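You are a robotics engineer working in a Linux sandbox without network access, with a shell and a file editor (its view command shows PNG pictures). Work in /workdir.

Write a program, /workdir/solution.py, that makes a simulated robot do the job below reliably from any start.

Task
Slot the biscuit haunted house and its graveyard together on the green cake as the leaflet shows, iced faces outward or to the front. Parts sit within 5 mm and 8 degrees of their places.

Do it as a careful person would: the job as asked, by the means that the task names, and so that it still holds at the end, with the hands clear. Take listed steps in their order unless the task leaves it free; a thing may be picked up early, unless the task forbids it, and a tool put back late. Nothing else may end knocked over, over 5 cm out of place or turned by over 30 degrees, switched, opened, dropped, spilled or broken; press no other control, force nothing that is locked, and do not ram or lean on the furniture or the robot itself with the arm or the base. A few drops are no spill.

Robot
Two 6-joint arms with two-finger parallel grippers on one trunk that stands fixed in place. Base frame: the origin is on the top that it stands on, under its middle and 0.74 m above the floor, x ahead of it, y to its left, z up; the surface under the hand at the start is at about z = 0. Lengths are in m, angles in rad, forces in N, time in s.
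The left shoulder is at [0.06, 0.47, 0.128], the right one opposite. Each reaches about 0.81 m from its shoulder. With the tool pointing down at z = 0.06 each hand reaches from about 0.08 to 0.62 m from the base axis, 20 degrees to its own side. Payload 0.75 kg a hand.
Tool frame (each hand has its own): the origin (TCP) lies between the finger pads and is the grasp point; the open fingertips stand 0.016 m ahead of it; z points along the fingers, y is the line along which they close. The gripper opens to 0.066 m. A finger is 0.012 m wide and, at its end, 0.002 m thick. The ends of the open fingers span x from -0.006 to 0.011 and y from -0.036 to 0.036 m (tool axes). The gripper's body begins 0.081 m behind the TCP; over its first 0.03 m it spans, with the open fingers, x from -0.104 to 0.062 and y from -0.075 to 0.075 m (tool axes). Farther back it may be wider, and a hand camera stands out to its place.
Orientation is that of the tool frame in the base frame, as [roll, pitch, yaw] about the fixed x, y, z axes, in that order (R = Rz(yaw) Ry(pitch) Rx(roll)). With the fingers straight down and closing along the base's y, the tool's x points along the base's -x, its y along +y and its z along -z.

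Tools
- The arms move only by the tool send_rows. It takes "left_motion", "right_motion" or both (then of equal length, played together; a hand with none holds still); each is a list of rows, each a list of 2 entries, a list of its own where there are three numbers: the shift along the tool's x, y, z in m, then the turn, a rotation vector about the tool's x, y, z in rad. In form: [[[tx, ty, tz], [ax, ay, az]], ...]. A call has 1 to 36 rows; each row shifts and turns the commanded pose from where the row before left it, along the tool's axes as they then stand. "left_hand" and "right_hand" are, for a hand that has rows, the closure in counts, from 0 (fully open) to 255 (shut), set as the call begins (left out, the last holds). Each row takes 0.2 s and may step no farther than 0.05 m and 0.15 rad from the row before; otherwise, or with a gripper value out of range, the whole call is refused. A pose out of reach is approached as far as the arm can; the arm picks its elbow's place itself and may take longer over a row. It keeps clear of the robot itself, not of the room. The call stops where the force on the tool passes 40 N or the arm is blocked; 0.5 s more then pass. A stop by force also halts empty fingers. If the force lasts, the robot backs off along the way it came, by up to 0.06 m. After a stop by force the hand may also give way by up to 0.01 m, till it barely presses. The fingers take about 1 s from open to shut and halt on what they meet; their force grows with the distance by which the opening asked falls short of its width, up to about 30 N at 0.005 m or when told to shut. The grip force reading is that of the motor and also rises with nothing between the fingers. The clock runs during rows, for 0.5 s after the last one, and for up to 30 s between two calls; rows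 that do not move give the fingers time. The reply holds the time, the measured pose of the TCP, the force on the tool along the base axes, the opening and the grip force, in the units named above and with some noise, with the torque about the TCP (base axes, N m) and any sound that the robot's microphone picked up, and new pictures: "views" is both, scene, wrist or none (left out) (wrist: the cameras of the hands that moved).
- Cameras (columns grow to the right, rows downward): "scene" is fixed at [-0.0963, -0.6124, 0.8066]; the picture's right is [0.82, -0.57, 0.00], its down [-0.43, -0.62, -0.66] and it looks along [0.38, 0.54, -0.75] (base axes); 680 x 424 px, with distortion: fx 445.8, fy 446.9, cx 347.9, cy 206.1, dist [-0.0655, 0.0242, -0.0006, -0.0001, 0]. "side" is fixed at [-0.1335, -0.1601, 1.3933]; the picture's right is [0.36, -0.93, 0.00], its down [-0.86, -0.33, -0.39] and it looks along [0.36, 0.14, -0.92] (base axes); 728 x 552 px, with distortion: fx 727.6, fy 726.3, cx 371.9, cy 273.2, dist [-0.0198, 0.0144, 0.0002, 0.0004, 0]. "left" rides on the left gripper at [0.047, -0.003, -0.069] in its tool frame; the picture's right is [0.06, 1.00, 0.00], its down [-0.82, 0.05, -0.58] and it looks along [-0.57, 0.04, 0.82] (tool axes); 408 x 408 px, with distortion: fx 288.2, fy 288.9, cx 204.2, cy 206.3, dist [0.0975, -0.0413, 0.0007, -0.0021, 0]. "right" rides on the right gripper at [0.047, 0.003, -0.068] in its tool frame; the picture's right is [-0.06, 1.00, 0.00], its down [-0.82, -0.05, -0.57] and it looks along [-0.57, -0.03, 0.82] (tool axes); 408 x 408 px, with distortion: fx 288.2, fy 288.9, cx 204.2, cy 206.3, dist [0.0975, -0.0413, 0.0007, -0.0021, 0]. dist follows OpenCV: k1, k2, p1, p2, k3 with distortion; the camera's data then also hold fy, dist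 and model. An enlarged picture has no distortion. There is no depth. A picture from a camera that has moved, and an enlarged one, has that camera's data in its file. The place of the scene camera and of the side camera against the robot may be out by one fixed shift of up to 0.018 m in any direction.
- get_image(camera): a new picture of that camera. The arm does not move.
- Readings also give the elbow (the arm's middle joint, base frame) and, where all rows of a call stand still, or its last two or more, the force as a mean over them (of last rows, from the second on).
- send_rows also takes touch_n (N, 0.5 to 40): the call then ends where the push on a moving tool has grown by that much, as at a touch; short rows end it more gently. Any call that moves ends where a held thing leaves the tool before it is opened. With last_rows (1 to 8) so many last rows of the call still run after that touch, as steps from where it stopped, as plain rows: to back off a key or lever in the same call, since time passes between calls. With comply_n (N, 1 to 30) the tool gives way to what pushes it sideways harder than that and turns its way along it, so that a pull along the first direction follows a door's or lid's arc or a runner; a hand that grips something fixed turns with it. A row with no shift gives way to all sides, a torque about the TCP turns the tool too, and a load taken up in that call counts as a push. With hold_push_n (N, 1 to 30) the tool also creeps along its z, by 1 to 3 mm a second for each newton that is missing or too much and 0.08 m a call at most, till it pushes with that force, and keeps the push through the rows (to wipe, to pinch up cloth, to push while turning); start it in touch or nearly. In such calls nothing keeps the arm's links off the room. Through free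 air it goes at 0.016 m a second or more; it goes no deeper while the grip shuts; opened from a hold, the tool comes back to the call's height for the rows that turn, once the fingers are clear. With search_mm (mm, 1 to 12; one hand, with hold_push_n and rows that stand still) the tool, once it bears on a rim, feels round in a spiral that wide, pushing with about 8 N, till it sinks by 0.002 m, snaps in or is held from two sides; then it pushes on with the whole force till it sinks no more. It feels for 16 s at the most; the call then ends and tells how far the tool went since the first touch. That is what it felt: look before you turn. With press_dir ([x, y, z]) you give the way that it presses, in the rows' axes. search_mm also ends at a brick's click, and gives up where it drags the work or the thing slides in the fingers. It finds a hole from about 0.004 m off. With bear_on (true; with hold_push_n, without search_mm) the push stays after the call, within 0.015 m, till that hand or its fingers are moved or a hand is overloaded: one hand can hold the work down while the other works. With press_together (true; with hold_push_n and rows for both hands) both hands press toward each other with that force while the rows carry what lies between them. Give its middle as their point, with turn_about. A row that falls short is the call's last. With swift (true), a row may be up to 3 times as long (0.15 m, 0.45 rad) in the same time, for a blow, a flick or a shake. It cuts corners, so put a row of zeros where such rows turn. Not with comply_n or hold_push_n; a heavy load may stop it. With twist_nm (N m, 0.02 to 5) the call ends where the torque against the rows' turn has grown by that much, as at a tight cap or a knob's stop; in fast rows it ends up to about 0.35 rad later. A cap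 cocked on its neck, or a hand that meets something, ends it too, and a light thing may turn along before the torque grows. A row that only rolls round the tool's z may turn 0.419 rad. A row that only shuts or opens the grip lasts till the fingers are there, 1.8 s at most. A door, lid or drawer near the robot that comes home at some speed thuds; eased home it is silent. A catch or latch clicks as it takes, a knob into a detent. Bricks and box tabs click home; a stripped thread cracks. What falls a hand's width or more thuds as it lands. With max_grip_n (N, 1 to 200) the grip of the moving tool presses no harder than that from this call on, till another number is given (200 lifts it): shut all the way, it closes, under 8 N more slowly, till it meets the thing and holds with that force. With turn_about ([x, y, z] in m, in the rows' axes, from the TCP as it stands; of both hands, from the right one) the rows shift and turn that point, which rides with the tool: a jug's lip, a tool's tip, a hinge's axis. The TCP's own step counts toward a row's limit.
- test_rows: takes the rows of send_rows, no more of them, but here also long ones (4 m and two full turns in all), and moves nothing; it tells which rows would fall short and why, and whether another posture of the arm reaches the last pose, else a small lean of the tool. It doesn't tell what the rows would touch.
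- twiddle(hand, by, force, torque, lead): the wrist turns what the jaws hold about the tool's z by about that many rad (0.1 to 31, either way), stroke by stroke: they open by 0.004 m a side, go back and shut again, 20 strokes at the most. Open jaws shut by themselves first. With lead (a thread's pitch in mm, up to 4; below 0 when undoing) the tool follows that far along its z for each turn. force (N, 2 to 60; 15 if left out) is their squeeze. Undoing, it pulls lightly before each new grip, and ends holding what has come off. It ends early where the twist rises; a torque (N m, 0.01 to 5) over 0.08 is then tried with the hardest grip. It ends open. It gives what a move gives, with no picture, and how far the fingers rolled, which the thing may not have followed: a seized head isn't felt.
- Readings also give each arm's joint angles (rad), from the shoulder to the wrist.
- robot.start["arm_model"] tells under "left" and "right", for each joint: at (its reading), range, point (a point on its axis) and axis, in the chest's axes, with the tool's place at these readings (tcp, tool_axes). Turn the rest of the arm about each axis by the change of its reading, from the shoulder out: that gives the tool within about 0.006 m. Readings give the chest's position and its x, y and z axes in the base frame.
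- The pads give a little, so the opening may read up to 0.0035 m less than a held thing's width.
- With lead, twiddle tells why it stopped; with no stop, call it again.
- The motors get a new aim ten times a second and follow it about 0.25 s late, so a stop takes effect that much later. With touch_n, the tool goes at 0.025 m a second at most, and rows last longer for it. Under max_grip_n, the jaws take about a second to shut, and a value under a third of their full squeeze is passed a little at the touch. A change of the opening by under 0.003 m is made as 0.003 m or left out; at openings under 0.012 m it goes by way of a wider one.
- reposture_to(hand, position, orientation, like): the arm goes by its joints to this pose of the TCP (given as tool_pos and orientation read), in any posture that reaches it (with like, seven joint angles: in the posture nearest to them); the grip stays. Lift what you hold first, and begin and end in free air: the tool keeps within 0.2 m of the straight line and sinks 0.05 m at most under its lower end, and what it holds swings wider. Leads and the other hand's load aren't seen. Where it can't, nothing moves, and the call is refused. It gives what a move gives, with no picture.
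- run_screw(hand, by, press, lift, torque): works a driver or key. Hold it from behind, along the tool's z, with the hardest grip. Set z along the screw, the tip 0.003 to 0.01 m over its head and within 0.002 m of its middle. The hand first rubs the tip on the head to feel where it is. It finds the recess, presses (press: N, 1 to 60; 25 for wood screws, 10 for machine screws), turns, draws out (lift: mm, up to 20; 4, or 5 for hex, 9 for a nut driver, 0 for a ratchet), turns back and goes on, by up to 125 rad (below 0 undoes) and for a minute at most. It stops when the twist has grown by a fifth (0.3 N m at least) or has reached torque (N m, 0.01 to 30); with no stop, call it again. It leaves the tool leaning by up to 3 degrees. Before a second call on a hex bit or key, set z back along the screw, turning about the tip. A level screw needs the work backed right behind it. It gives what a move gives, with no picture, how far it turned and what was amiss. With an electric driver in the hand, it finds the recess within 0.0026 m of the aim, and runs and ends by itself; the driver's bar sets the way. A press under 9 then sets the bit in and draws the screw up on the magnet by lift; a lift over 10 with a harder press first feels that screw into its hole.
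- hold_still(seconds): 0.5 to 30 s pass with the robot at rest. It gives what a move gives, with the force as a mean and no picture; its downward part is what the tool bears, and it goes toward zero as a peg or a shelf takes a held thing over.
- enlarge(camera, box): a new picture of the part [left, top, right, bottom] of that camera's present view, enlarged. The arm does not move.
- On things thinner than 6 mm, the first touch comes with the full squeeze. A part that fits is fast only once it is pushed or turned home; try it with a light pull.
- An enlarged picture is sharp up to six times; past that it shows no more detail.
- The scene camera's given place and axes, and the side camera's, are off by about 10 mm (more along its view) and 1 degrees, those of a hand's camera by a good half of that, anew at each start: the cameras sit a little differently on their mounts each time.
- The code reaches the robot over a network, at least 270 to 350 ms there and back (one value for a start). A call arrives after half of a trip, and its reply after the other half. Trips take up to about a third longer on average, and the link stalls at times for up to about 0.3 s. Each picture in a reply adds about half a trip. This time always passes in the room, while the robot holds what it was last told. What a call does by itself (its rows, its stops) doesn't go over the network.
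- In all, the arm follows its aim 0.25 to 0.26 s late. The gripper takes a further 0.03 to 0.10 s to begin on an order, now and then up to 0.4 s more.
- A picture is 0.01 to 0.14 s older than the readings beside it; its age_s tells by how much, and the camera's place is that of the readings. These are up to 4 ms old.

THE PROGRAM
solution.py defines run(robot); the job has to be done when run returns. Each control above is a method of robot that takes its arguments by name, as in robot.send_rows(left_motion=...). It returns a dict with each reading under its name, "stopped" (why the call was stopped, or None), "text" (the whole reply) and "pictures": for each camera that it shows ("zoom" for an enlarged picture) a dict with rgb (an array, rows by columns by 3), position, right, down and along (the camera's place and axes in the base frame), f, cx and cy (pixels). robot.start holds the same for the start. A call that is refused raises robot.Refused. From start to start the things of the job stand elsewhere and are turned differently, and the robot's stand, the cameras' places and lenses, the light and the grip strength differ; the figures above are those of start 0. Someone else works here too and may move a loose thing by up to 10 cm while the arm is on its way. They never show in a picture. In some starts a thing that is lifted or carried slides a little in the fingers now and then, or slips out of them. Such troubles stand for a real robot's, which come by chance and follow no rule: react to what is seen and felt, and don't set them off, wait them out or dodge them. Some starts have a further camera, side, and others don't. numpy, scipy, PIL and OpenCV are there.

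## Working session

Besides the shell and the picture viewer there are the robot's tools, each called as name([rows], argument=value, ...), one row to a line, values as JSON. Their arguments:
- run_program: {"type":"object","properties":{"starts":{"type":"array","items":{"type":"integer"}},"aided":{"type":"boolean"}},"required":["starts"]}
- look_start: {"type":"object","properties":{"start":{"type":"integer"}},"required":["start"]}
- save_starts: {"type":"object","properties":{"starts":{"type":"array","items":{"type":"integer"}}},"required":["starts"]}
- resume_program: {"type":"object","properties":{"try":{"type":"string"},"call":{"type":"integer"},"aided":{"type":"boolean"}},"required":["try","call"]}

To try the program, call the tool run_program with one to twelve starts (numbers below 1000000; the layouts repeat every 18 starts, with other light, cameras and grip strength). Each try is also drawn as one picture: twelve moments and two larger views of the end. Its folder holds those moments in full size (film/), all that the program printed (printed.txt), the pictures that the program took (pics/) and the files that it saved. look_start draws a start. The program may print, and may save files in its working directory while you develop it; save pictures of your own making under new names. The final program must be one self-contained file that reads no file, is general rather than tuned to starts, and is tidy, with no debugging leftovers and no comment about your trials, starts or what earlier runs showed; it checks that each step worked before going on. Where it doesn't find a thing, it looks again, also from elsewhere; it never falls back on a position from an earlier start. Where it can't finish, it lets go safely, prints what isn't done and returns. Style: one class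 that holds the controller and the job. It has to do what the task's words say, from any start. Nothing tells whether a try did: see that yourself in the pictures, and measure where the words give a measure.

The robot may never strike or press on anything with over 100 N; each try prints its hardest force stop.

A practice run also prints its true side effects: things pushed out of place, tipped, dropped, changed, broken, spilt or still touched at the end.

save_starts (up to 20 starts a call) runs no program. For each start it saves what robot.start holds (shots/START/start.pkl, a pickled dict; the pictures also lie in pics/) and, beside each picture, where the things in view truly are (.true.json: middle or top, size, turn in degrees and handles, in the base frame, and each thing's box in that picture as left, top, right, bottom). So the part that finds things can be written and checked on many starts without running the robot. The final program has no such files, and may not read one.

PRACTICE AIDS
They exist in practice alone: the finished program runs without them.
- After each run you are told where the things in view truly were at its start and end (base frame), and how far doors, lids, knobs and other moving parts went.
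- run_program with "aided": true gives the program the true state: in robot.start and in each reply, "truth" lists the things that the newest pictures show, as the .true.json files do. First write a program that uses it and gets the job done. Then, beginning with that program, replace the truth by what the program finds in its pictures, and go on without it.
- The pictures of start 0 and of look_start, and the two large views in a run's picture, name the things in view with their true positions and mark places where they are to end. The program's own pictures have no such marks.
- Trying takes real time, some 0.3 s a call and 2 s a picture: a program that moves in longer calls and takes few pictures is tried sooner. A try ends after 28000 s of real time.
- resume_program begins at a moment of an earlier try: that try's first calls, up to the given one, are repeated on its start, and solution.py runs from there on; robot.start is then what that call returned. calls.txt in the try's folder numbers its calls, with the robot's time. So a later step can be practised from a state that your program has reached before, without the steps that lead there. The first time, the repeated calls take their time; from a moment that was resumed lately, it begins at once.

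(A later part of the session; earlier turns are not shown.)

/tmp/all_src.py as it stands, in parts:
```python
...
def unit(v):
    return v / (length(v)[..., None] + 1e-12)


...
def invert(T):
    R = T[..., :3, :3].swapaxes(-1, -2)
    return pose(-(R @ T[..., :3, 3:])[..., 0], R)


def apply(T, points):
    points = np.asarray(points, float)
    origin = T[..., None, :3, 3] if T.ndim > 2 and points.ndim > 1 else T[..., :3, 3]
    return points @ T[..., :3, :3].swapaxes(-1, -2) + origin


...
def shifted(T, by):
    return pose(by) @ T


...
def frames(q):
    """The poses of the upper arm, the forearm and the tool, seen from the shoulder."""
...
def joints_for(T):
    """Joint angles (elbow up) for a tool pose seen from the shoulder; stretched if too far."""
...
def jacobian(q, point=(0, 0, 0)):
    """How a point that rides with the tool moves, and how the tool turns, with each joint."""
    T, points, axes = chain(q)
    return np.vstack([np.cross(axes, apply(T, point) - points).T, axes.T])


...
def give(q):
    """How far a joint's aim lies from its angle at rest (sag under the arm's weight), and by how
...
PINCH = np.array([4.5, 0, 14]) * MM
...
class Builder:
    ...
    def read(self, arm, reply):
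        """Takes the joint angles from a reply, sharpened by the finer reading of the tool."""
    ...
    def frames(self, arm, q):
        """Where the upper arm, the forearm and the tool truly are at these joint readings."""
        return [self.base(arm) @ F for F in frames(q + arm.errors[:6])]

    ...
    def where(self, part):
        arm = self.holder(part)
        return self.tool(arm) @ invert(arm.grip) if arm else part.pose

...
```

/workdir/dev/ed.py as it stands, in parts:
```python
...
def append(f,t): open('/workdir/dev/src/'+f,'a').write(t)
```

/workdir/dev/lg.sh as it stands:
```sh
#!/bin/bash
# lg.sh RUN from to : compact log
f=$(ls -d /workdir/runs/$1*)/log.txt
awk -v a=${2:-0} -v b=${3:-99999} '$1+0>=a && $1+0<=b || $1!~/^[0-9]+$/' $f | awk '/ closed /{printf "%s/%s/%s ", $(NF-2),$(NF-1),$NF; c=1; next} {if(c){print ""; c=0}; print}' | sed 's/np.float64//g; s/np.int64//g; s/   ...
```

View /tmp/a.png

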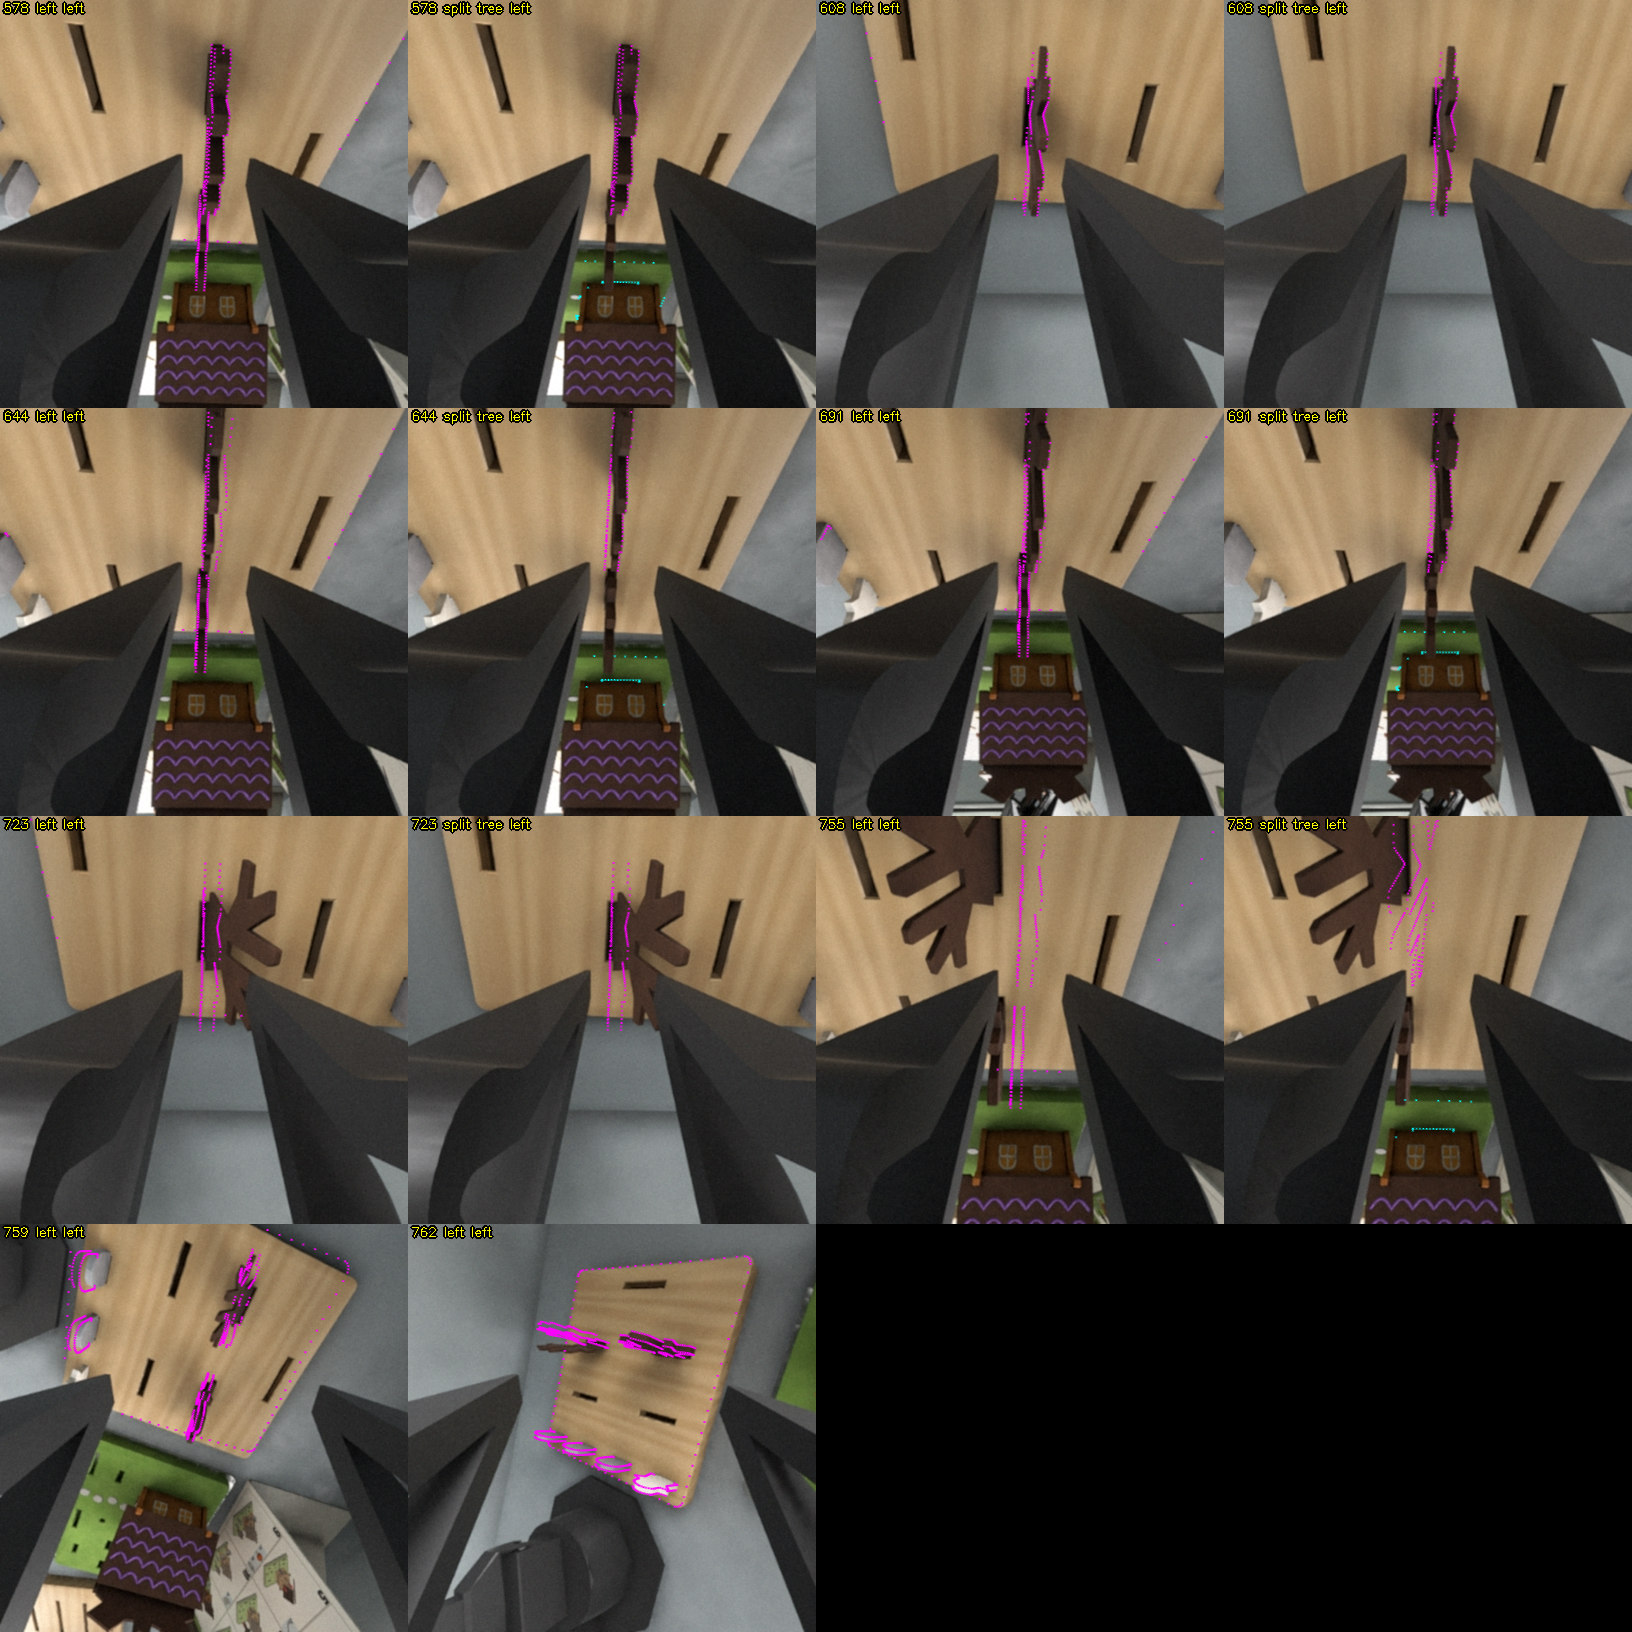

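```bash
cd /workdir/dev; cat src/e_hand.py; cat dbg.py; sed -n 95,185p src/a_math.py
```

```text
# ---------------------------------------------------------------- the robot's own shape (mm)

PINCH = np.array([4.5, 0, 14]) * MM
WIDE_OPEN = 66 * MM
RUN_UP, PINCH_STROKE = 10.4 * MM, 4.3 * MM
GENTLE_GRIP, SURE_GRIP = 4, 1.4
SWING_LIMIT = 1.2e-4
HANDOVER_COST = 5
CRAMPED = 148 * MM
HAND_BLOCKS = [block(-22, 23, -76, 76, -101, -70), block(22, 65, -12, 12, -93, -70),
               block(-112, -39, -28, 28, -140, -92), block(-39, 33, -32, 32, -230, -84)]
FINGER_BLOCKS = [block(-2, 11, 0, 4, 12, 17.5), block(-4, 13, 0, 8, 3, 12), block(-9, 15, 1, 13, -8, 3),
                 block(-15, 19, 2, 20, -26, -8), block(-26, 28, 2, 26, -72, -26)]
UPPER_BLOCKS = [block(-22, 22, -25, 25, 0, 315), block(-10, 90, -35, 35, 270, 330)]
FOREARM_BLOCKS = [block(-22, 22, -25, 25, 0, 150), block(-32, 32, -36, 36, 150, 310)]
PEDESTAL = [(prism(rectangle(-101, 101, -90, 90, 61), -128, -48), HERE)]
TURRET = [(block(-30, 30, -56, 56, -48, 7), HERE)]
POLE = [(prism(circle(5, 0, 55), 0, 75), HERE), (block(-25, 25, -25, 25, 0, 700), pose(0.02 * X) @ spin(Y, -0.32)),
        (block(-190, -50, -70, 70, 590, 740), HERE)]
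MIRROR = np.diag([1.0, -1.0, 1.0, 1.0])

HAND_BALLS = np.vstack([balls_of(b, size, 5) for b, size in zip(HAND_BLOCKS, (27, 23, 26, 36))])
JUTTING_BALLS = np.vstack([balls_of(b, 27) for b in HAND_BLOCKS[:3]])
FINGER_BALLS = np.vstack([balls_of(b, size) for b, size in zip(FINGER_BLOCKS, (4.5, 8, 12, 17, 23))])
UPPER_BALLS = np.vstack([balls_of(b, size, 2) for b, size in zip(UPPER_BLOCKS, (45, 33))])[3:]
FOREARM_BALLS = np.vstack([balls_of(b, size, 3) for b, size in zip(FOREARM_BLOCKS, (45, 55))])
GUARD_FINGER = np.array([(3, -2, 7, 16), (0, 2, -25, 27), (20, 18, -48, 17), (-16, 16, -45, 19)]) * MM
GUARD_HAND = np.array([(14, 72, -77, 10), (-16, 77, -73, 6), (51, 0, -83, 19), (-85, 0, -101, 33),
                       (0, 45, -88, 18), (0, 0, -120, 36), (0, 0, -180, 36)]) * MM


def finger_poses(gap):
    return [side @ pose(gap / 2 * Y) for side in (HERE, MIRROR)]


def finger_solids(T, gap):
    return [(b, T @ F) for b in FINGER_BLOCKS for F in finger_poses(gap)]


def hand_solids(T, gap):
    return [(b, T) for b in HAND_BLOCKS] + finger_solids(T, gap)


def hand_balls(gap):
    return np.vstack([HAND_BALLS] + [moved_balls(F, FINGER_BALLS) for F in finger_poses(gap)])


def guard_balls(gap):
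    """The hand as the robot takes it when it keeps clear of itself."""
    half = np.vstack([GUARD_HAND, moved_balls(pose(gap / 2 * Y), GUARD_FINGER)])
    return np.vstack([half, moved_balls(MIRROR, half)])


def random_grips(shape, random):
    """Tool poses, in a part's frame, that pinch its faces from all sides, and the cost of each."""
    count = 1500 if shape.round else 24000
    widest = 1.3 * SWING_LIMIT / shape.area
    points = random.uniform(*np.clip(shape.box, (-widest, 0, 0), (widest, 1, 0)), (count, 3))
    base = spin(X, 90 * DEG) @ spin(Z, math.pi * random.integers(0, 2, count)) @ pose(-PINCH)
    grips = spin(Z, random.uniform(-math.pi, math.pi, count)) @ base
    if shape.round:
        return pose(shape.centre) @ spin(Y, random.uniform(0, 2 * math.pi, count)) @ grips @ pose(3 * MM * Z), np.zeros(count)
    grips = pose(points) @ grips
    pad = apply(grips, PINCH + np.array([(0, 0, 0), (-6, 0, 2), (6, 0, 2)]) * MM)
    depth = -from_outline(shape, pad)
    keep = (depth[:, 0] > 3.5 * MM) & (depth.min(axis=1) > 0)
    grips, depth = grips[keep][:12000], depth[keep][:12000]
    keep = room_of(moved_balls(grips, HAND_BALLS), [(shape, HERE)], 5 * MM) > 2 * MM
    cost = short_of(depth, np.array([12, 9, 9]) * MM, 4 * MM).mean(axis=1) + (way_out(shape, grips) / 0.08) ** 2
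    return grips[keep], cost[keep]


def way_out(shape, grips):
    """How far the tool has to draw back till its fingers are clear of the part."""
    local = apply(invert(grips), shape.balls[:, :3])
    deep = np.where(abs(local[..., 0]) < 35 * MM, shape.balls[:, 3] - local[..., 2], 0)
    return deep.max(axis=-1) + 32 * MM


def drawn_back(T, distance):
    return T @ pose(-np.multiply.outer(distance, Z))


def squared(grip):
    """The nearest grip in which the fingers lie flat on a biscuit's faces."""
    y, z = Z * np.sign(grip[2, 1]), unit(grip[:3, 2] * (1, 1, 0))
    return pose(apply(grip, PINCH) * (1, 1, 0), np.array([np.cross(y, z), y, z]).T) @ pose(-PINCH)


def lever(shape, T, grips):
    """The way from the pinch to the centre of mass, for a part at this pose."""
    return (T[..., :3, :3] @ (shape.centre - apply(grips, PINCH))[..., None])[..., 0]


def swing(shape, T, grips):
    """How hard a part's weight turns it between the fingers; at one, a light pinch still holds."""
    torque = np.cross(lever(shape, T, grips), Z) * shape.area
    return abs((torque * (T @ grips)[..., :3, 1]).sum(axis=-1)) / SWING_LIMIT


def leverage(shape, T, grips):
    """The cost of a part's weight twisting it in the fingers."""
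    arm, turning = lever(shape, T, grips), swing(shape, T, grips)
    cost = turning ** 2 + short_of(1.1, turning, 0.1) + (length(arm[..., :2]) / 0.05) ** 2
    return np.where(turning < 1.8, cost + short_of(-arm[..., 2], 0.01, 0.03), np.inf)


# ======== development only
import pickle, traceback, time, os
np.set_printoptions(precision=2, suppress=True, linewidth=220)
_LOG = open('log.txt', 'w'); _KEEP = open('keep.pkl', 'wb'); _T0 = time.time(); _RD = open('read.txt', 'w')
def _note(self, *a):
    print(getattr(self, 'calls', 0), *[round(float(x), 3) if isinstance(x, (float, np.floating)) else x for x in a], file=_LOG, flush=True)
Builder.note = _note
class Spy:
    def __init__(s, robot):
        s.r = robot; s.start = robot.start; s.Refused = robot.Refused; s.n = 0; s.last = dict(robot.start); s.b = None; s.pics = 0; s.t = 0
    def __getattr__(s, name):
        def call(**k):
            t = time.time(); r = getattr(s.r, name)(**k); s.t += time.time() - t; s.n += 1; s.last.update(r)
            if r.get('pictures'): s.pics += 1
            if name == 'send_rows':
                a = 'left' if 'left_motion' in k else 'right'
                print(s.n, a[0], len(k[a + '_motion']), k.get(a + '_hand', '-'), *['%.1f/%.1f' % (r[x + '_finger_gap'] * 1e3, r[x + '_grasp_force']) for x in ('left', 'right')], *np.delete(r[a + '_joint angles'], 2), r[a + '_force'], file=_RD, flush=True)
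            if s.b is not None:
                s.b.calls = s.n
                odd = [l for l in r['text'].split('\n') if any(w in l.lower() for w in ('sound', 'heard', 'blocked', 'leant', 'thud', 'crack', 'left the')) and 'none' not in l.lower()]
                key = [''.join(c for c in l if not c.isdigit()) for l in odd]
                if odd and key != s.__dict__.get('key'): s.b.note('TEXT', odd)
                s.key = key
            return r
        return call
_IDS = {id(v): k for k, v in SHAPES.items()}; _IDS[id(CAKE)] = 'cake'; _IDS[id(RACK)] = 'rack'
for _k, _v in enumerate(FINGER_BLOCKS + HAND_BLOCKS + UPPER_BLOCKS + FOREARM_BLOCKS): _IDS[id(_v)] = _k
def _named(solids): return [(_IDS[id(s)], T) for s, T in solids]
def _keep(self, tag, views, name, prior, result, others):
    V = []
    for v in views:
        d = {a: b for a, b in vars(v).items() if a in ('pose', 'focal', 'centre', 'dist')}
        d.update(jpg=cv2.imencode('.png', v.rgb.astype(np.uint8))[1], vague=_named(v.vague), arm=getattr(getattr(v, 'arm', None), 'name', '')); V.append(d)
    pickle.dump(dict(tag=tag, call=getattr(self, 'calls', 0), views=V, name=name, prior=prior, result=result, others=_named(others), cake=self.cake), _KEEP); _KEEP.flush()
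Builder.keep = _keep
def make(robot):
    spy = Spy(robot); b = Builder(spy); spy.b = b; return b
def things(robot):
    t = robot.start['truth']; return t['things'] if isinstance(t, dict) else t
def finish(b):
    print('calls', b.robot.n, 'pics', b.robot.pics, 'robot s', round(b.robot.t), 'all s', round(time.time() - _T0), 'cpu', round(time.process_time()))

def apart(A, B, point=(0, 0, 0)):
    """Distance (at a point that rides with them) and angle between two poses."""
    return length(apply(A, point) - apply(B, point)), length(turn_vector(A[:3, :3].T @ B[:3, :3]))


def short_of(value, wanted, scale):
    """A cost that is nil from the wanted value up, and one at a scale's length below it."""
    return (np.maximum(wanted - value, 0) / scale) ** 2


# ---------------------------------------------------------------- the arm

UPPER_ARM = np.array([0.05955, 0.0, 0.3])
KINK = math.atan2(UPPER_ARM[0], UPPER_ARM[2])
FOREARM, HAND = 0.3, 0.1998
JOINT_LOW = np.array([-2.2, -1.4, 0.45, -2.6, 0.2, -3.05])
JOINT_HIGH = np.array([2.2, 1.22, 3.10, 2.6, 2.199, 3.05])
JOINT_SETS = np.array([[(k >> bit) & 1 for bit in range(6)] for k in range(1, 64)], float)
JOINT_TRAVEL = np.array([0.45, 0.4, 0.3, 0.15, 0.15, 0.08])
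NUDGE_NOISE = 1e-3 * np.array([0.4, 1.5, 1.0, 0.5, 0.5, 0.5])
ARM_SPREAD = np.array([0.02, 0.02, 0.02, 0.06, 0.06, 0.06] + [0.005] * 6 + [0.002] * 3 + [0.005] * 2)
VIEW_SPREAD = np.array([0.2 * MM] * 3 + [0.0006] * 3)


def frames(q):
    """The poses of the upper arm, the forearm and the tool, seen from the shoulder."""
    upper = about(Z, q[..., 0]) @ about(Y, q[..., 1])
    fore = upper @ about(Y, q[..., 2])
    hand = fore @ about(Z, q[..., 3]) @ about(Y, q[..., 4]) @ about(Z, q[..., 5])
    elbow = upper @ UPPER_ARM
    return (pose(R=upper @ about(Y, KINK)), pose(elbow, fore),
            pose(elbow + FOREARM * fore[..., 2] + HAND * hand[..., 2], hand))


def chain(q):
    """The tool's pose, a point on each joint's axis, and the axes."""
    _, fore, T = frames(q)
    elbow, wrist, level = fore[:3, 3], apply(fore, FOREARM * Z), fore[:3, 1]
    axes = np.array([Z, level, level, fore[:3, 2], fore[:3, :3] @ about(Z, q[3])[:, 1], T[:3, 2]])
    return T, np.array([np.zeros(3), np.zeros(3), elbow, wrist, wrist, wrist]), axes


def joints_for(T):
    """Joint angles (elbow up) for a tool pose seen from the shoulder; stretched if too far."""
    x, y, z = np.moveaxis(T[..., :3, 3] - HAND * T[..., :3, 2], -1, 0)
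    upper = length(UPPER_ARM)
    c = np.clip((x * x + y * y + z * z - upper ** 2 - FOREARM ** 2) / (2 * upper * FOREARM), -1, 1)
    waist, bend = np.arctan2(y, x), np.arccos(c)
    lean = np.arctan2(np.hypot(x, y), z) - np.arctan2(FOREARM * np.sin(bend), upper + FOREARM * c)
    R = about(Y, -lean - bend) @ about(Z, -waist) @ T[..., :3, :3]
    return np.stack([waist, lean - KINK, bend + KINK, np.arctan2(R[..., 1, 2], R[..., 0, 2]),
                     np.arccos(np.clip(R[..., 2, 2], -1, 1)), np.arctan2(R[..., 2, 1], -R[..., 2, 0])], -1)


def jacobian(q, point=(0, 0, 0)):
    """How a point that rides with the tool moves, and how the tool turns, with each joint."""
    T, points, axes = chain(q)
    return np.vstack([np.cross(axes, apply(T, point) - points).T, axes.T])


def spare_travel(q):
    """How far the joint that is nearest to its limit can still go."""
    return np.minimum(q - JOINT_LOW, JOINT_HIGH - q).min(axis=-1)


def rows_through(joints):
    """The rows of tool motion that lead from the first of some joint angles through the others."""
    poses = frames(np.array(joints))[2]
    return [untwist(step).round(7).reshape(2, 3).tolist() for step in invert(poses[:-1]) @ poses[1:]]


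def eased(count):
    """Shares of a way, in steps that begin and end gently."""
    t = np.arange(1, count + 1) / count
    return t - 0.8 * np.sin(2 * math.pi * t) / (2 * math.pi)


def give(q):
    """How far a joint's aim lies from its angle at rest (sag under the arm's weight), and by how
    much more when it just moves (friction), rad."""
    T, points, axes = chain(q)
    masses = ((0.8, 2, 0.65 * points[2]), (0.75, 3, 0.4 * points[2] + 0.6 * points[3]),
              (0.9, 6, points[3] + 0.1 * T[:3, 2] - 0.015 * T[:3, 0]))
    torque = np.zeros(6)
    for mass, carried_by, centre in masses:
        lever, a = centre - points[:carried_by], axes[:carried_by]
        torque[:carried_by] += 9.81 * mass * (a[:, 1] * lever[:, 0] - a[:, 0] * lever[:, 1])
    sag = np.array([0.0, -2.0, -0.7, -7.0, -12.0, -20.0]) * torque
    friction = np.array([3.0, 4.5 + 1.7 * abs(torque[1]), 4.5, 3.0, 4.0, 3.0])
    return 1e-3 * sag, 1e-3 * friction
```

```bash
cd /workdir/dev; cat lib.py | head -30; cat > t50.py <<'E'
from lib import *
import glob,re
rows=[]
for d in sorted(glob.glob('/workdir/runs/0[56]*_start*')):
    if int(d.split('/')[-1][:3])<56 or not os.path.exists(d+'/read.txt'): continue
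    L=[l.split() for l in open(d+'/read.txt')]
    log=open(d+'/log.txt').read()
    kinds={int(m[1]):m[2] for m in re.finditer(r'^(\d+) closed ([a-z ]+) [\d.]+ [\d.-]+$',log,re.M)}
    for i,l in enumerate(L[:-2]):
        if int(l[0]) in kinds and L[i+1][1]==l[1] and L[i+1][2]=='10' and L[i+1][3]=='-':
            a=l[1];side=1 if a=='l' else -1;sg=np.array([-side,1,1,-side,1,-side]);c=4 if a=='l' else 5
            q0,q1=[np.array(x[6:12],float)*sg for x in (l,L[i+1])]
            T0,T1=frames(q0)[2],frames(q1)[2]
            p=apply(T0,PINCH);foot=np.r_[p[:2],0.012-0.128]
            f1=apply(T1@invert(T0),foot);n=T0[:3,1]
            rad=unit(np.r_[p[:2],0])
            rows.append((d[-12:],l[0],kinds[int(l[0])],l[c],L[i+1][c],L[i+2][c],(apply(T1,PINCH)-p)@n*1e3,(f1-foot)@n*1e3,(f1-foot)[2]*1e3,abs(rad@n),p[2]*1e3+128))
print(len(rows))
a=np.array([r[6:] for r in rows]);print(a.mean(0),a.std(0),abs(a).max(0))
sq=np.array([[float(x.split('/')[1]) for x in r[3:6]] for r in rows]);print(np.percentile(sq,[1,10,50,90,99],axis=0))
for r in sorted(rows,key=lambda r:-abs(r[7]))[:15]: print(r[:6],np.round(r[6:],1))
print()
for r in rows:
    if r[2]=='split tree': print(r[:6],np.round(r[6:],1))
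E
python t50.py
```

```text
"""loads the program's sections for offline work"""
import glob,os
_d=os.path.dirname(os.path.abspath(__file__))
open('/tmp/all_src.py','w').write(''.join(open(_f).read() for _f in sorted(glob.glob(_d+'/src/*.py'))))
exec(compile(open('/tmp/all_src.py').read(),'/tmp/all_src.py','exec'))
import pickle,json,sys,time
np.set_printoptions(precision=2,suppress=True,linewidth=170)
def save(n,im): cv2.imwrite(n,np.ascontiguousarray(np.clip(im,0,255).astype(np.uint8)[...,::-1] if im.ndim==3 else np.clip(im,0,255).astype(np.uint8)))
def tile(ims,cols):
    ims=[np.clip(i,0,255).astype(np.uint8) for i in ims];ims=[np.dstack([i]*3) if i.ndim==2 else i for i in ims]
    H=max(i.shape[0] for i in ims);W=max(i.shape[1] for i in ims)
    ims=[cv2.copyMakeBorder(np.ascontiguousarray(i),0,H-i.shape[0],0,W-i.shape[1],0) for i in ims]
    while len(ims)%cols: ims.append(np.zeros_like(ims[0]))
    return np.vstack([np.hstack(ims[i:i+cols]) for i in range(0,len(ims),cols)])
def draw(view,P,k=1,col=(255,0,255),im=None,r=10):
    if im is None: im=cv2.resize(np.clip(view.rgb,0,255).astype(np.uint8),None,fx=k,fy=k,interpolation=cv2.INTER_CUBIC)
    if len(P):
      for u in project(view,np.asarray(P)):
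        if np.abs(u).max()<3000: cv2.circle(im,(int(((u[0]+.5)*k-.5)*16),int(((u[1]+.5)*k-.5)*16)),r,col,-1,cv2.LINE_AA,4)
    return im
def label(im,t,y=12): cv2.putText(im,str(t),(3,y),0,.42,(0,0,0),3);cv2.putText(im,str(t),(3,y),0,.42,(255,255,0),1);return im
def rectify(view,T,ur,vr,res=.25,g=10,z=0):
    """picture on the plane z of the frame T (mm)"""
    u=np.arange(ur[0],ur[1],res);v=np.arange(vr[1],vr[0],-res)
    P=np.stack([*np.meshgrid(u,v),np.full((len(v),len(u)),float(z))],-1)*MM
    im=np.clip(cv2.remap(view.rgb,project(view,apply(T,P)).astype(np.float32),None,cv2.INTER_CUBIC),0,255).astype(np.uint8)
    if g:
        ov=im.copy()
        for k in np.arange(np.ceil(ur[0]/g),ur[1]/g):
            x=int(round((k*g-ur[0])/res));cv2.line(ov,(x,0),(x,len(v)),(0,255,255) if k%5 else (255,255,0),1)
152
[-0.42 -0.51 17.66  0.79 59.98] [ 1.66  1.97  2.27  0.24 17.98] [  4.46   5.26  30.46   1.   123.06]
[[2.2  2.05 2.25]
 [2.71 2.71 2.7 ]
 [3.5  3.5  3.4 ]
 [4.2  4.2  4.19]
 [4.85 4.8  4.75]]
('063_start161', '488', 'roof', '5.8/3.8', '5.8/3.9', '5.8/2.9') [ 4.5  5.3 18.2  0.9 85.5]
('063_start150', '816', 'gravestone', '5.7/2.6', '5.7/3.0', '5.7/2.8') [-4.2 -4.5 16.5  1.  49.2]
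('063_start152', '275', 'side wall', '5.9/2.9', '5.9/3.1', '5.9/2.7') [ 3.4  4.3 16.2  1.  72.4]
('063_start150', '578', 'split tree', '5.9/4.1', '5.9/3.4', '5.9/3.1') [-3.6 -4.1 17.7  1.  70.1]
('063_start161', '430', 'bat', '5.8/4.1', '5.8/4.1', '5.8/4.5') [ 3.4  3.7 18.   0.9 63.9]
('063_start151', '656', 'pointed tree', '5.7/3.8', '5.7/4.0', '5.7/4.1') [-2.8 -3.6 15.6  0.8 77.1]
('s/063_start1', '1098', 'fence', '6.0/4.1', '6.0/3.7', '6.0/3.3') [ 3.2  3.6 17.9  0.8 37.4]
('063_start165', '343', 'side wall', '5.9/3.6', '5.9/3.2', '5.9/3.1') [-3.  -3.5 18.2  1.  61.9]
('063_start149', '737', 'gravestone', '6.1/2.4', '6.1/2.8', '6.1/2.6') [-3.1 -3.4 16.2  0.8 42.8]
('063_start161', '775', 'gravestone', '5.8/4.2', '5.8/3.2', '5.8/3.7') [-2.9 -3.2 19.2  1.  51.4]
('063_start166', '263', 'side wall', '5.8/3.7', '5.8/2.9', '5.8/2.9') [ 2.6  3.1 17.4  0.8 73.2]
('s/063_start1', '395', 'bat', '6.0/3.1', '6.0/3.3', '6.0/3.1') [ 2.8  3.1 18.   0.8 49. ]
('063_start149', '996', 'ghost', '6.1/2.2', '6.1/2.2', '6.1/2.6') [-2.5 -3.1 17.   0.7 51. ]
('063_start159', '620', 'split tree', '5.9/3.0', '6.0/3.9', '5.9/3.2') [-2.2 -3.  16.4  1.  68.7]
('063_start151', '338', 'side wall', '5.7/3.5', '5.7/3.6', '5.7/3.8') [-2.4 -3.  17.3  0.7 77.7]

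('s/063_start0', '639', 'split tree', '5.9/4.0', '5.9/3.4', '5.9/3.0') [ 0.  -0.1 18.4  1.  76.2]
('s/063_start1', '631', 'split tree', '6.0/3.8', '6.0/4.6', '6.0/3.3') [-2.3 -3.  16.9  1.  62. ]
('063_start149', '557', 'split tree', '6.5/2.2', '6.1/2.8', '6.1/2.4') [-0.5 -1.  20.1  1.  70.4]
('063_start150', '578', 'split tree', '5.9/4.1', '5.9/3.4', '5.9/3.1') [-3.6 -4.1 17.7  1.  70.1]
('063_start151', '579', 'split tree', '6.1/3.8', '5.7/4.0', '5.7/3.4') [-2.  -2.5 18.5  1.  68.8]
('063_start152', '587', 'split tree', '5.9/3.4', '5.9/0.1', '13.7/0.0') [-1.9 -2.7 16.1  1.  73.3]
('063_start159', '620', 'split tree', '5.9/3.0', '6.0/3.9', '5.9/3.2') [-2.2 -3.  16.4  1.  68.7]
('063_start160', '559', 'split tree', '5.7/3.5', '5.7/3.9', '5.7/3.2') [-0.7 -0.9 16.7  0.9 46.1]
('063_start161', '614', 'split tree', '5.8/4.3', '5.8/4.5', '5.8/4.2') [-2.4 -2.7 18.   1.  67.8]
('063_start164', '604', 'split tree', '5.8/3.8', '5.8/3.1', '5.8/3.9') [-1.2 -1.6 17.3  0.9 70.1]
('063_start165', '630', 'split tree', '5.6/4.3', '5.6/4.6', '5.6/4.7') [-1.7 -1.8 19.6  1.  65. ]
('063_start166', '569', 'split tree', '5.8/3.1', '5.8/3.7', '5.8/3.3') [-1.5 -1.8 18.9  1.  74.5]
```

```bash
cd /workdir/dev; grep errors ../runs/063_start152/log.txt | cut -c1-200; cat > t51.py <<'E'
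from lib import *
import glob,re
rows=[];D=[]
for d in sorted(glob.glob('/workdir/runs/0[56]*_start*')):
    if not os.path.exists(d+'/read.txt'): continue
    L=[l.split() for l in open(d+'/read.txt')]
    log=open(d+'/log.txt').read()
    E=[np.array(m[1].split(),float)*1e-3 for m in re.finditer(r'errors \[([^\]]*)\]',log)]
    if len(E)<4: continue
    E={'l':E[2],'r':E[3]}
    kinds={int(m[1]):m[2] for m in re.finditer(r'^(\d+) closed ([a-z ]+) [\d.]+ [\d.-]+$',log,re.M)}
    for i,l in enumerate(L[:-2]):
        if int(l[0]) in kinds and L[i+1][1]==l[1] and L[i+1][2]=='10' and L[i+1][3]=='-':
            a=l[1];side=1 if a=='l' else -1;sg=np.array([-side,1,1,-side,1,-side]);c=4 if a=='l' else 5
            q0,q1=[np.array(x[6:12],float)*sg+E[a][:6] for x in (l,L[i+1])]
            T0,T1=frames(q0)[2],frames(q1)[2]
            qp=joints_for(shifted(T0,0.02*Z))
            # last direction of each joint
            last=np.zeros(6)
            hist=[np.array(x[6:12],float)*sg for x in L[max(0,i-25):i+1] if x[1]==a]
            for h0,h1 in zip(hist,hist[1:]): last=np.where(abs(h1-h0)>0.0035,np.sign(h1-h0),last)
            p=apply(T0,PINCH);foot=np.r_[p[:2],0.012-0.128]
            n=T0[:3,1]; n=n*np.sign(n[:2]@p[:2])
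            J=jacobian(q0,apply(invert(T0),foot))
            f1=apply(T1@invert(T0),foot)
            D.append((qp-q0,q1-qp,last,n@J[:3],(f1-foot)@n,(f1-foot)[2],a=='l',give(q0)[0],give(q0)[1]))
dq,err,last,Jn,lat,up,isl,sag,fr=[np.array(x) for x in zip(*D)]
print(len(D),'lateral (outward +)',lat.mean()*1e3,lat.std()*1e3,abs(lat).max()*1e3,'up',up.mean()*1e3,up.std()*1e3)
print('dq mean',dq.mean(0)*1e3,dq.std(0)*1e3)
print('err mean',err.mean(0)*1e3,'std',err.std(0)*1e3)
print('err*sign',(err*np.sign(dq)).mean(0)*1e3,(err*np.sign(dq)).std(0)*1e3)
print('lat contrib mean',(err*Jn).mean(0)*1e3,'std',(err*Jn).std(0)*1e3)
for j in range(6):
    for s in (-1,1):
        for w in (-1,1):
            m=(np.sign(dq[:,j])==s)&(last[:,j]==w)&(abs(dq[:,j])>0.003)
            if m.sum()>4: print(j,s,'last',w,m.sum(),round(err[m,j].mean()*1e3,1),round(err[m,j].std()*1e3,1))
pickle.dump(D,open('/tmp/lifts.pkl','wb'))
E
python t51.py
```

```text
32 errors [ 0.03 -0.19 -5.57 39.83  2.65  6.04 -4.44 -1.73  0.12 -0.55  2.16  1.86  0.    0.   -0.28  1.56  2.62] [384.03 200.59  21.78] 0.93 [0.27 0.47 0.41 0.42 0.36 0.41 0.45]
64 errors [ -7.02   4.31   2.77  10.64   5.18 -34.84  -1.21  -1.68  -6.47   2.8    0.32  -0.01   0.21   0.64  -0.08  -2.22  -0.48] [380.32 195.85  21.82] 0.237 [0.25 0.49 0.42 0.43 0.35 0.42 0.45 0.58
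118 errors [-11.36  -1.72  -5.98  41.33   3.31   9.32  -4.34  -1.39   0.2    0.5    3.37   2.69  -0.2   -1.17  -0.25   2.85   4.55] [380.97 196.12  21.81] 0.096 [0.52 0.34 0.43 0.51 0.51 0.41 0.99 0.9
153 errors [ -6.64   8.97   3.11  14.04   6.   -27.83  -1.12  -1.64  -5.33   2.17   2.47   1.42   0.23   0.37   0.12   0.95  -8.64] [379.91 195.71  21.73] -0.126 [0.5  1.5  0.61 0.15 0.4  0.33 0.42 0.
152 lateral (outward +) -1.676520300589458 1.1638368848983611 5.075082290482934 up 17.68486491663549 2.254580011479315
dq mean [ -0.   -42.68 -34.86   8.42  65.69 -18.08] [ 0.   19.93  9.93 23.42 20.4  44.11]
err mean [ 0.2   4.06  4.64 -0.39 -0.71  0.75] std [2.66 5.55 4.64 3.75 4.65 6.54]
err*sign [ 0.29 -4.06 -4.64 -0.29 -0.71 -0.88] [2.26 5.55 4.64 3.76 4.65 6.52]
lat contrib mean [ 0.   -0.4  -1.55 -0.03  0.08  0.04] std [0.41 0.58 1.32 0.45 0.8  0.2 ]
1 -1 last -1 19 1.6 2.5
1 -1 last 1 133 4.4 5.8
2 -1 last -1 16 1.6 8.9
2 -1 last 1 136 5.0 3.7
3 -1 last -1 17 -1.7 3.7
3 -1 last 1 19 0.3 4.7
3 1 last -1 40 -1.3 4.6
3 1 last 1 34 0.0 3.5
4 1 last -1 113 -0.4 4.4
4 1 last 1 39 -1.5 5.3
5 -1 last -1 36 1.1 6.3
5 -1 last 1 62 1.4 4.3
5 1 last -1 24 -1.0 11.4
5 1 last 1 16 0.6 5.6
```

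```bash
cd /workdir/dev; cat > t52.py <<'E'
from lib import *
import glob,re
D=[]
for d in sorted(glob.glob('/workdir/runs/0[56]*_start*')):
    if not os.path.exists(d+'/read.txt'): continue
    L=[l.split() for l in open(d+'/read.txt')]
    log=open(d+'/log.txt').read()
    E=[np.array(m[1].split(),float)*1e-3 for m in re.finditer(r'errors \[([^\]]*)\]',log)]
    if len(E)<4: continue
    E={'l':E[2],'r':E[3]}
    kinds={int(m[1]):m[2] for m in re.finditer(r'^(\d+) closed ([a-z ]+) [\d.]+ [\d.-]+$',log,re.M)}
    for i,l in enumerate(L[:-2]):
        if int(l[0]) in kinds and L[i+1][1]==l[1] and L[i+1][2]=='10' and L[i+1][3]=='-' and L[i+2][3]=='-':
            a=l[1];side=1 if a=='l' else -1;sg=np.array([-side,1,1,-side,1,-side])
            q0,q1,q2=[np.array(x[6:12],float)*sg+E[a][:6] for x in (l,L[i+1],L[i+2])]
            T0=frames(q0)[2]
            qp,qp2=joints_for(shifted(T0,0.02*Z)),joints_for(shifted(T0,0.05*Z))
            D.append((qp-q0,q1-qp,qp2-q1,q2-qp2,give(q0)[0],give(q0)[1],d[-12:]+a))
dq,e1,dq2,e2,sag,fr,name=[np.array(x) for x in zip(*D)]
print('e1',e1.mean(0)*1e3,e1.std(0)*1e3);print('e2',e2.mean(0)*1e3,e2.std(0)*1e3);print('dq2',dq2.mean(0)*1e3)
for j in (1,2,4):
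    A=np.c_[np.ones(len(dq)),dq[:,j]-dq[:,j].mean(),sag[:,j]-sag[:,j].mean()];w=np.linalg.lstsq(A,e1[:,j],rcond=None)[0];print(j,'e1 fit',w*(1e3,1,1),(e1[:,j]-A@w).std()*1e3,'sag',sag[:,j].mean()*1e3,sag[:,j].std()*1e3)
    A=np.c_[np.ones(len(dq)),e1[:,j],dq2[:,j]-dq2[:,j].mean()];w=np.linalg.lstsq(A,e2[:,j],rcond=None)[0];print(j,'e2 fit',w*(1e3,1,1),(e2[:,j]-A@w).std()*1e3)
for n in sorted(set(name)):
    m=name==n;print(n,m.sum(),np.median(e1[m],0)*1e3,e1[m].std(0)*1e3)
E
python t52.py; ./lg.sh 063_start165 0 9999 | grep -B14 -A10 "TROUBLE ghost" | cut -c1-220
```

```text
e1 [ 0.21  4.03  4.65 -0.42 -0.72  0.76] [2.67 5.55 4.65 3.75 4.66 6.56]
e2 [ 0.09  3.8   2.73 -0.28 -0.86  1.29] [ 3.07 15.34  7.43  8.54  9.63 20.43]
dq2 [ -0.21 -55.85 -66.38  10.65  98.13 -25.96]
1 e1 fit [ 4.03 -0.04  0.01] 5.475799071004213 sag -8.88905943626301 5.6210124046402
1 e2 fit [ 1.61  0.54 -0.18] 13.761323597989708
2 e1 fit [ 4.65 -0.05  0.72] 4.628410966232333 sag -2.307848184344245 0.45632679224215494
2 e2 fit [0.45 0.49 0.16] 6.949431716703195
4 e1 fit [-0.72  0.02  0.22] 4.581928330024103 sag 1.1722833152992782 3.9809524680178723
4 e2 fit [-0.    1.19  0.06] 7.901679951860089
063_start149l 9 [ 0.    5.18  3.3  -0.12  0.88  1.5 ] [1.89 5.92 5.11 1.57 4.47 2.01]
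063_start149r 4 [ 0.    7.06  4.26 -0.9   2.07 -6.16] [ 2.59 19.56  3.27  8.71 11.36 21.24]
063_start150l 10 [-0.    3.13  4.03  0.61  2.14  2.05] [3.44 4.23 8.18 3.37 4.77 5.73]
063_start150r 3 [ 0.    4.3   6.56 -0.47  0.24  1.9 ] [0.47 3.46 1.46 2.28 3.2  2.76]
063_start151l 8 [1.5  3.59 4.91 0.53 0.58 1.5 ] [2.18 2.26 2.01 0.9  3.53 3.51]
063_start151r 5 [0.   3.36 1.48 1.42 1.91 0.63] [1.47 2.01 3.38 2.88 2.71 2.5 ]
063_start152l 4 [ 0.    8.2   6.07  0.51 -3.17 -1.95] [0.   2.39 3.17 2.04 2.12 2.62]
063_start152r 1 [  0.    -1.41  12.16   0.92 -10.24   2.33] [0. 0. 0. 0. 0. 0.]
063_start159l 11 [ 0.    7.1   5.46 -1.23 -3.53  1.44] [4.12 4.74 5.04 3.19 4.76 5.31]
063_start159r 2 [ 1.5   7.19  1.86 -2.5   1.17  2.78] [0.5  1.05 3.08 2.97 1.3  0.24]
063_start160l 11 [ 0.    6.55  5.7  -0.33 -1.6   1.48] [2.3  2.95 5.21 2.73 2.98 5.44]
063_start160r 2 [ 0.    4.08  3.85 -1.41 -1.74  2.23] [0.   3.71 1.49 0.58 0.83 0.65]
063_start161l 8 [ 2.5   2.25  3.61 -1.25  1.94  4.61] [3.74 3.3  3.3  2.81 2.71 4.68]
063_start161r 5 [-0.    1.3   9.21  0.59  0.83  0.67] [3.56 2.76 3.16 2.92 2.98 4.57]
063_start164l 11 [ 0.    4.14  4.17 -1.21 -1.43 -0.49] [2.42 3.08 4.82 2.42 3.13 4.7 ]
063_start164r 2 [-1.5   0.57  6.8   1.91 -1.   -6.54] [1.5  1.1  2.25 1.69 0.48 3.73]
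063_start165l 9 [ 0.    1.25  2.93 -0.47  0.16  2.  ] [2.06 2.33 2.05 3.08 1.08 3.73]
063_start165r 5 [ 0.    2.28  4.68 -0.02 -1.59  0.18] [0.   4.13 2.7  1.61 3.84 0.82]
063_start166l 10 [ 0.    1.52  4.35  0.55 -0.56 -0.82] [1.1  2.72 2.33 4.4  2.81 5.46]
063_start166r 3 [-0.    1.67  0.79  0.15  1.93  0.9 ] [0.   3.47 1.92 1.24 1.58 1.08]
s/063_start0l 11 [-2.    1.91  5.74  0.24 -1.11 -1.63] [3.12 3.68 6.17 7.28 7.89 9.35]
s/063_start0r 4 [-1.    3.82  4.34  0.32 -0.83 -0.49] [3.7  4.4  2.56 5.07 3.63 6.11]
s/063_start1l 9 [ 0.    5.87  5.76 -0.96  0.06  1.41] [1.56 3.52 1.83 2.34 1.31 2.87]
s/063_start1r 4 [-0.    3.4   3.    1.55  3.28 -2.33] [0.43 2.13 3.64 1.53 3.23 0.52]
926 grip 4.7 [ 0.83 -8.21 -14.61]
926 found [ 0.9 0.54 0.78 -2.41 -2.29 18.73]
930 true up left 0.94 133 [ 0.18 0.09 -0.16 -0.25 0.17 0.4 ]
930 fit pumpkin [(0.69), (0.69)] 65 [ 0.9 -0.07 -0.14 -0.21 -0.04 0.53]
930 PLACED pumpkin 0.69 [ 0.9 -0.07 -0.14 -0.21 -0.04 0.53]
930 ===== ghost
930 plan ghost 10.559 left [-8.38 56.4 0. ] [ 0.74 -0.68 0. ]
933 phase 0 10.362 True
933 travel right [[271, 37, 116], [350, -360, 260]]
935 travel left [[186, 69, 109], [197, 357, 142], [196, 358, 90]]
939 rack left 0.84 77 [-0.32 -0.73 0. 0. 0. -9.21]
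939 fit ghost [(0.76)] 54 [ 0.15 0.05 -0.24 0.26 -0.01 -0.08]
939 settled left 0 [ 0.47 -0.27 0.6 -4.55 -5.15 9.3 ]
940 stop left out of reach [(21.3, 0.1), (44.4, 0.0)]
940 TROUBLE ghost the left arm stopped: out of reach
941 plan ghost 10.042 left [-8.08 56.51 0. ] [ 0.75 -0.66 0. ]
944 phase 0 10.362 False
944 travel left [[196, 357, 90]]
946 rack left 0.77 75 [ 0.07 -0.22 0. 0. 0. -0.26]
946 fit ghost [(0.76)] 54 [ 0.08 0.03 -0.18 0.24 -0.2 -0.05]
946 settled left 0 [ 0.39 0.96 1.66 -4.18 -2.5 1.51]
947 barred left [ 0.03 -0.27 2.73 -0.8 1.22 -0.74] row 4 (row 4: the arm would meet the robot's body; short by 0.008 m and 0.0 rad; n
947 TROUBLE ghost the left arm cannot reach there
948 plan ghost 10.816 left [-8.1 56.79 0. ] [ 0.81 -0.58 0. ]
951 phase 0 10.362 False
951 travel left [[194, 348, 126], [195, 354, 93]]
955 rack left 0.84 74 [-0.27 -0.03 0. 0. 0. 0.25]
955 fit ghost [(0.85)] 56 [-0.18 -0.23 -0.06 0.15 -0.19 0.14]
955 settled left 0 [ 0.74 0.53 -0.04 -3.31 -4.29 -2.4 ]
956 stop left out of reach [(21.3, 0.0), (44.4, 0.1)]
956 TROUBLE ghost the left arm stopped: out of reach
957 plan ghost 13.552 left handover [-0.73 56.63 0. ] [ 0.66 -0.75 0. ]
960 phase 0 10.362 True
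960 travel left [[192, 341, 101]]
963 rack left 0.72 75 [-0.27 0.06 0. 0. 0. 3.36]
963 fit ghost [(0.76)] 56 [ 0.07 0.08 -0.82 0.86 -0.26 -0.05]
964 settled left 1 [-1.18 0.38 3.68 -6.7 -0.38 -0.43]
969 settled left 3 [-0.17 0.53 -0.13 -3.43 1.27 3.88]
970 run-up 10.5
ghost/5.9/3.3 
975 lifted 5.9 3.3
```

```bash
cd /workdir/runs; for d in 05[3-9]_* 06*_*; do [ -f $d/log.txt ] && grep -h TROUBLE $d/log.txt | cut -d' ' -f3- | sed "s/^/$d /"; done | awk '{r=$1; $1=""; k=$0; sub(/ [0-9].*/,"",k); c[k]++; if(!(k r in s)){s[k r]=1; w[k]=w[k]" "substr(r,1,3)"/"substr(r,10)}} END{for(k in c) print c[k], k, "|", w[k]}' | sort -rn | cut -c1-200; ls -d 05[3-9]_* 06*_* | wc -l
```

```text
78  gravestone the fingers did not close on it |  057/110 057/111 058/129 058/133
39  fence it does not go in |  055/115 058/123 058/126 058/128 058/129 060/129 060/146 061/135 061/137 061/138 061/139 061/141 061/143 061/145 063/0 063/149 063/159 063/160 063/164
33  gravestone the left arm cannot reach there |  055/105 055/111
25  ghost the left arm cannot reach there |  055/106 055/110 063/165
22  roof lost |  055/105 055/115
20  gravestone lost |  055/108 055/115
16  gravestone it does not go in |  055/115 061/136 061/137 061/144 061/145 063/0 063/1 063/151 063/161
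15  ghost the fingers did not close on it |  055/110 057/111
14  side wall it does not go in |  058/124 058/128 060/146 061/136 061/139 061/140 063/0 063/151 063/152 063/159 063/164
13  side wall lost |  055/106
12  pumpkin the cake is not where it was |  055/115
12  pointed tree it does not sit right |  055/115
12  gravestone the cake is not where it was |  055/115
12  fence the cake is not where it was |  055/115 061/143
9  gravestone the right camera cannot get a view |  055/115
9  fence lost |  055/105
8  roof it has slipped out of the fingers |  055/105 055/115 061/143 063/1
7  split tree the fingers did not close on it |  058/133 063/152
7  ghost it does not go in |  061/143 063/164
5  split tree it is not where it was |  063/152
5  gravestone it has slipped out of the fingers |  055/108 055/115 063/0
5  ghost the left arm stopped: out of reach |  055/110 063/165
5  fence it has slipped out of the fingers |  055/105 063/0 063/1
4  roof the left arm has no free way |  055/115 058/133 061/136 061/144
4  roof it does not go in |  060/129 061/144 061/148 063/160
4  gravestone it has shifted in the fingers |  055/108 058/133 063/151 063/161
4  fence it has shifted in the fingers |  055/105 055/115 061/139 061/143
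3  split tree it does not go in |  058/129 063/150
3  pumpkin the left camera cannot get a view |  061/138
3  pumpkin it has shifted in the fingers |  063/150 063/160 063/161
2  side wall it has slipped out of the fingers |  055/106 063/0
2  pumpkin it is not to be seen in the fingers |  055/115
2  pointed tree it does not go in |  061/137 061/138
2  ghost it is not to be seen in the fingers |  061/143
2  ghost it has slipped out of the fingers |  058/124 061/148
2  fence it is not to be seen in the fingers |  055/105 055/115
1  split tree it has slipped out of the fingers |  063/152
1  roof the fingers did not close on it |  058/129
1  roof it has shifted in the fingers |  061/143
1  pointed tree lost |  055/115
1  pointed tree it has slipped out of the fingers |  055/115
1  plain gable it has slipped out of the fingers |  063/0
1  gravestone the left arm stopped: stopped in row |  055/108
1  gravestone the left arm stopped: out of reach |  057/111
1  gravestone the left arm cannot reach it |  058/123
1  gravestone it is not to be seen in the fingers |  055/115
1  gravestone it does not sit right |  055/115
1  ghost the cake is not where it was |  055/115
1  ghost it has shifted in the fingers |  061/143
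1  ghost it does not sit right |  061/143
1  fence the fingers did not close on it |  058/133
1  fence it is not where it was |  061/143
1  fence it does not sit right |  061/143
1  fence it does not seem to sit right |  063/0
1  bat it has slipped out of the fingers |  061/143
52
```

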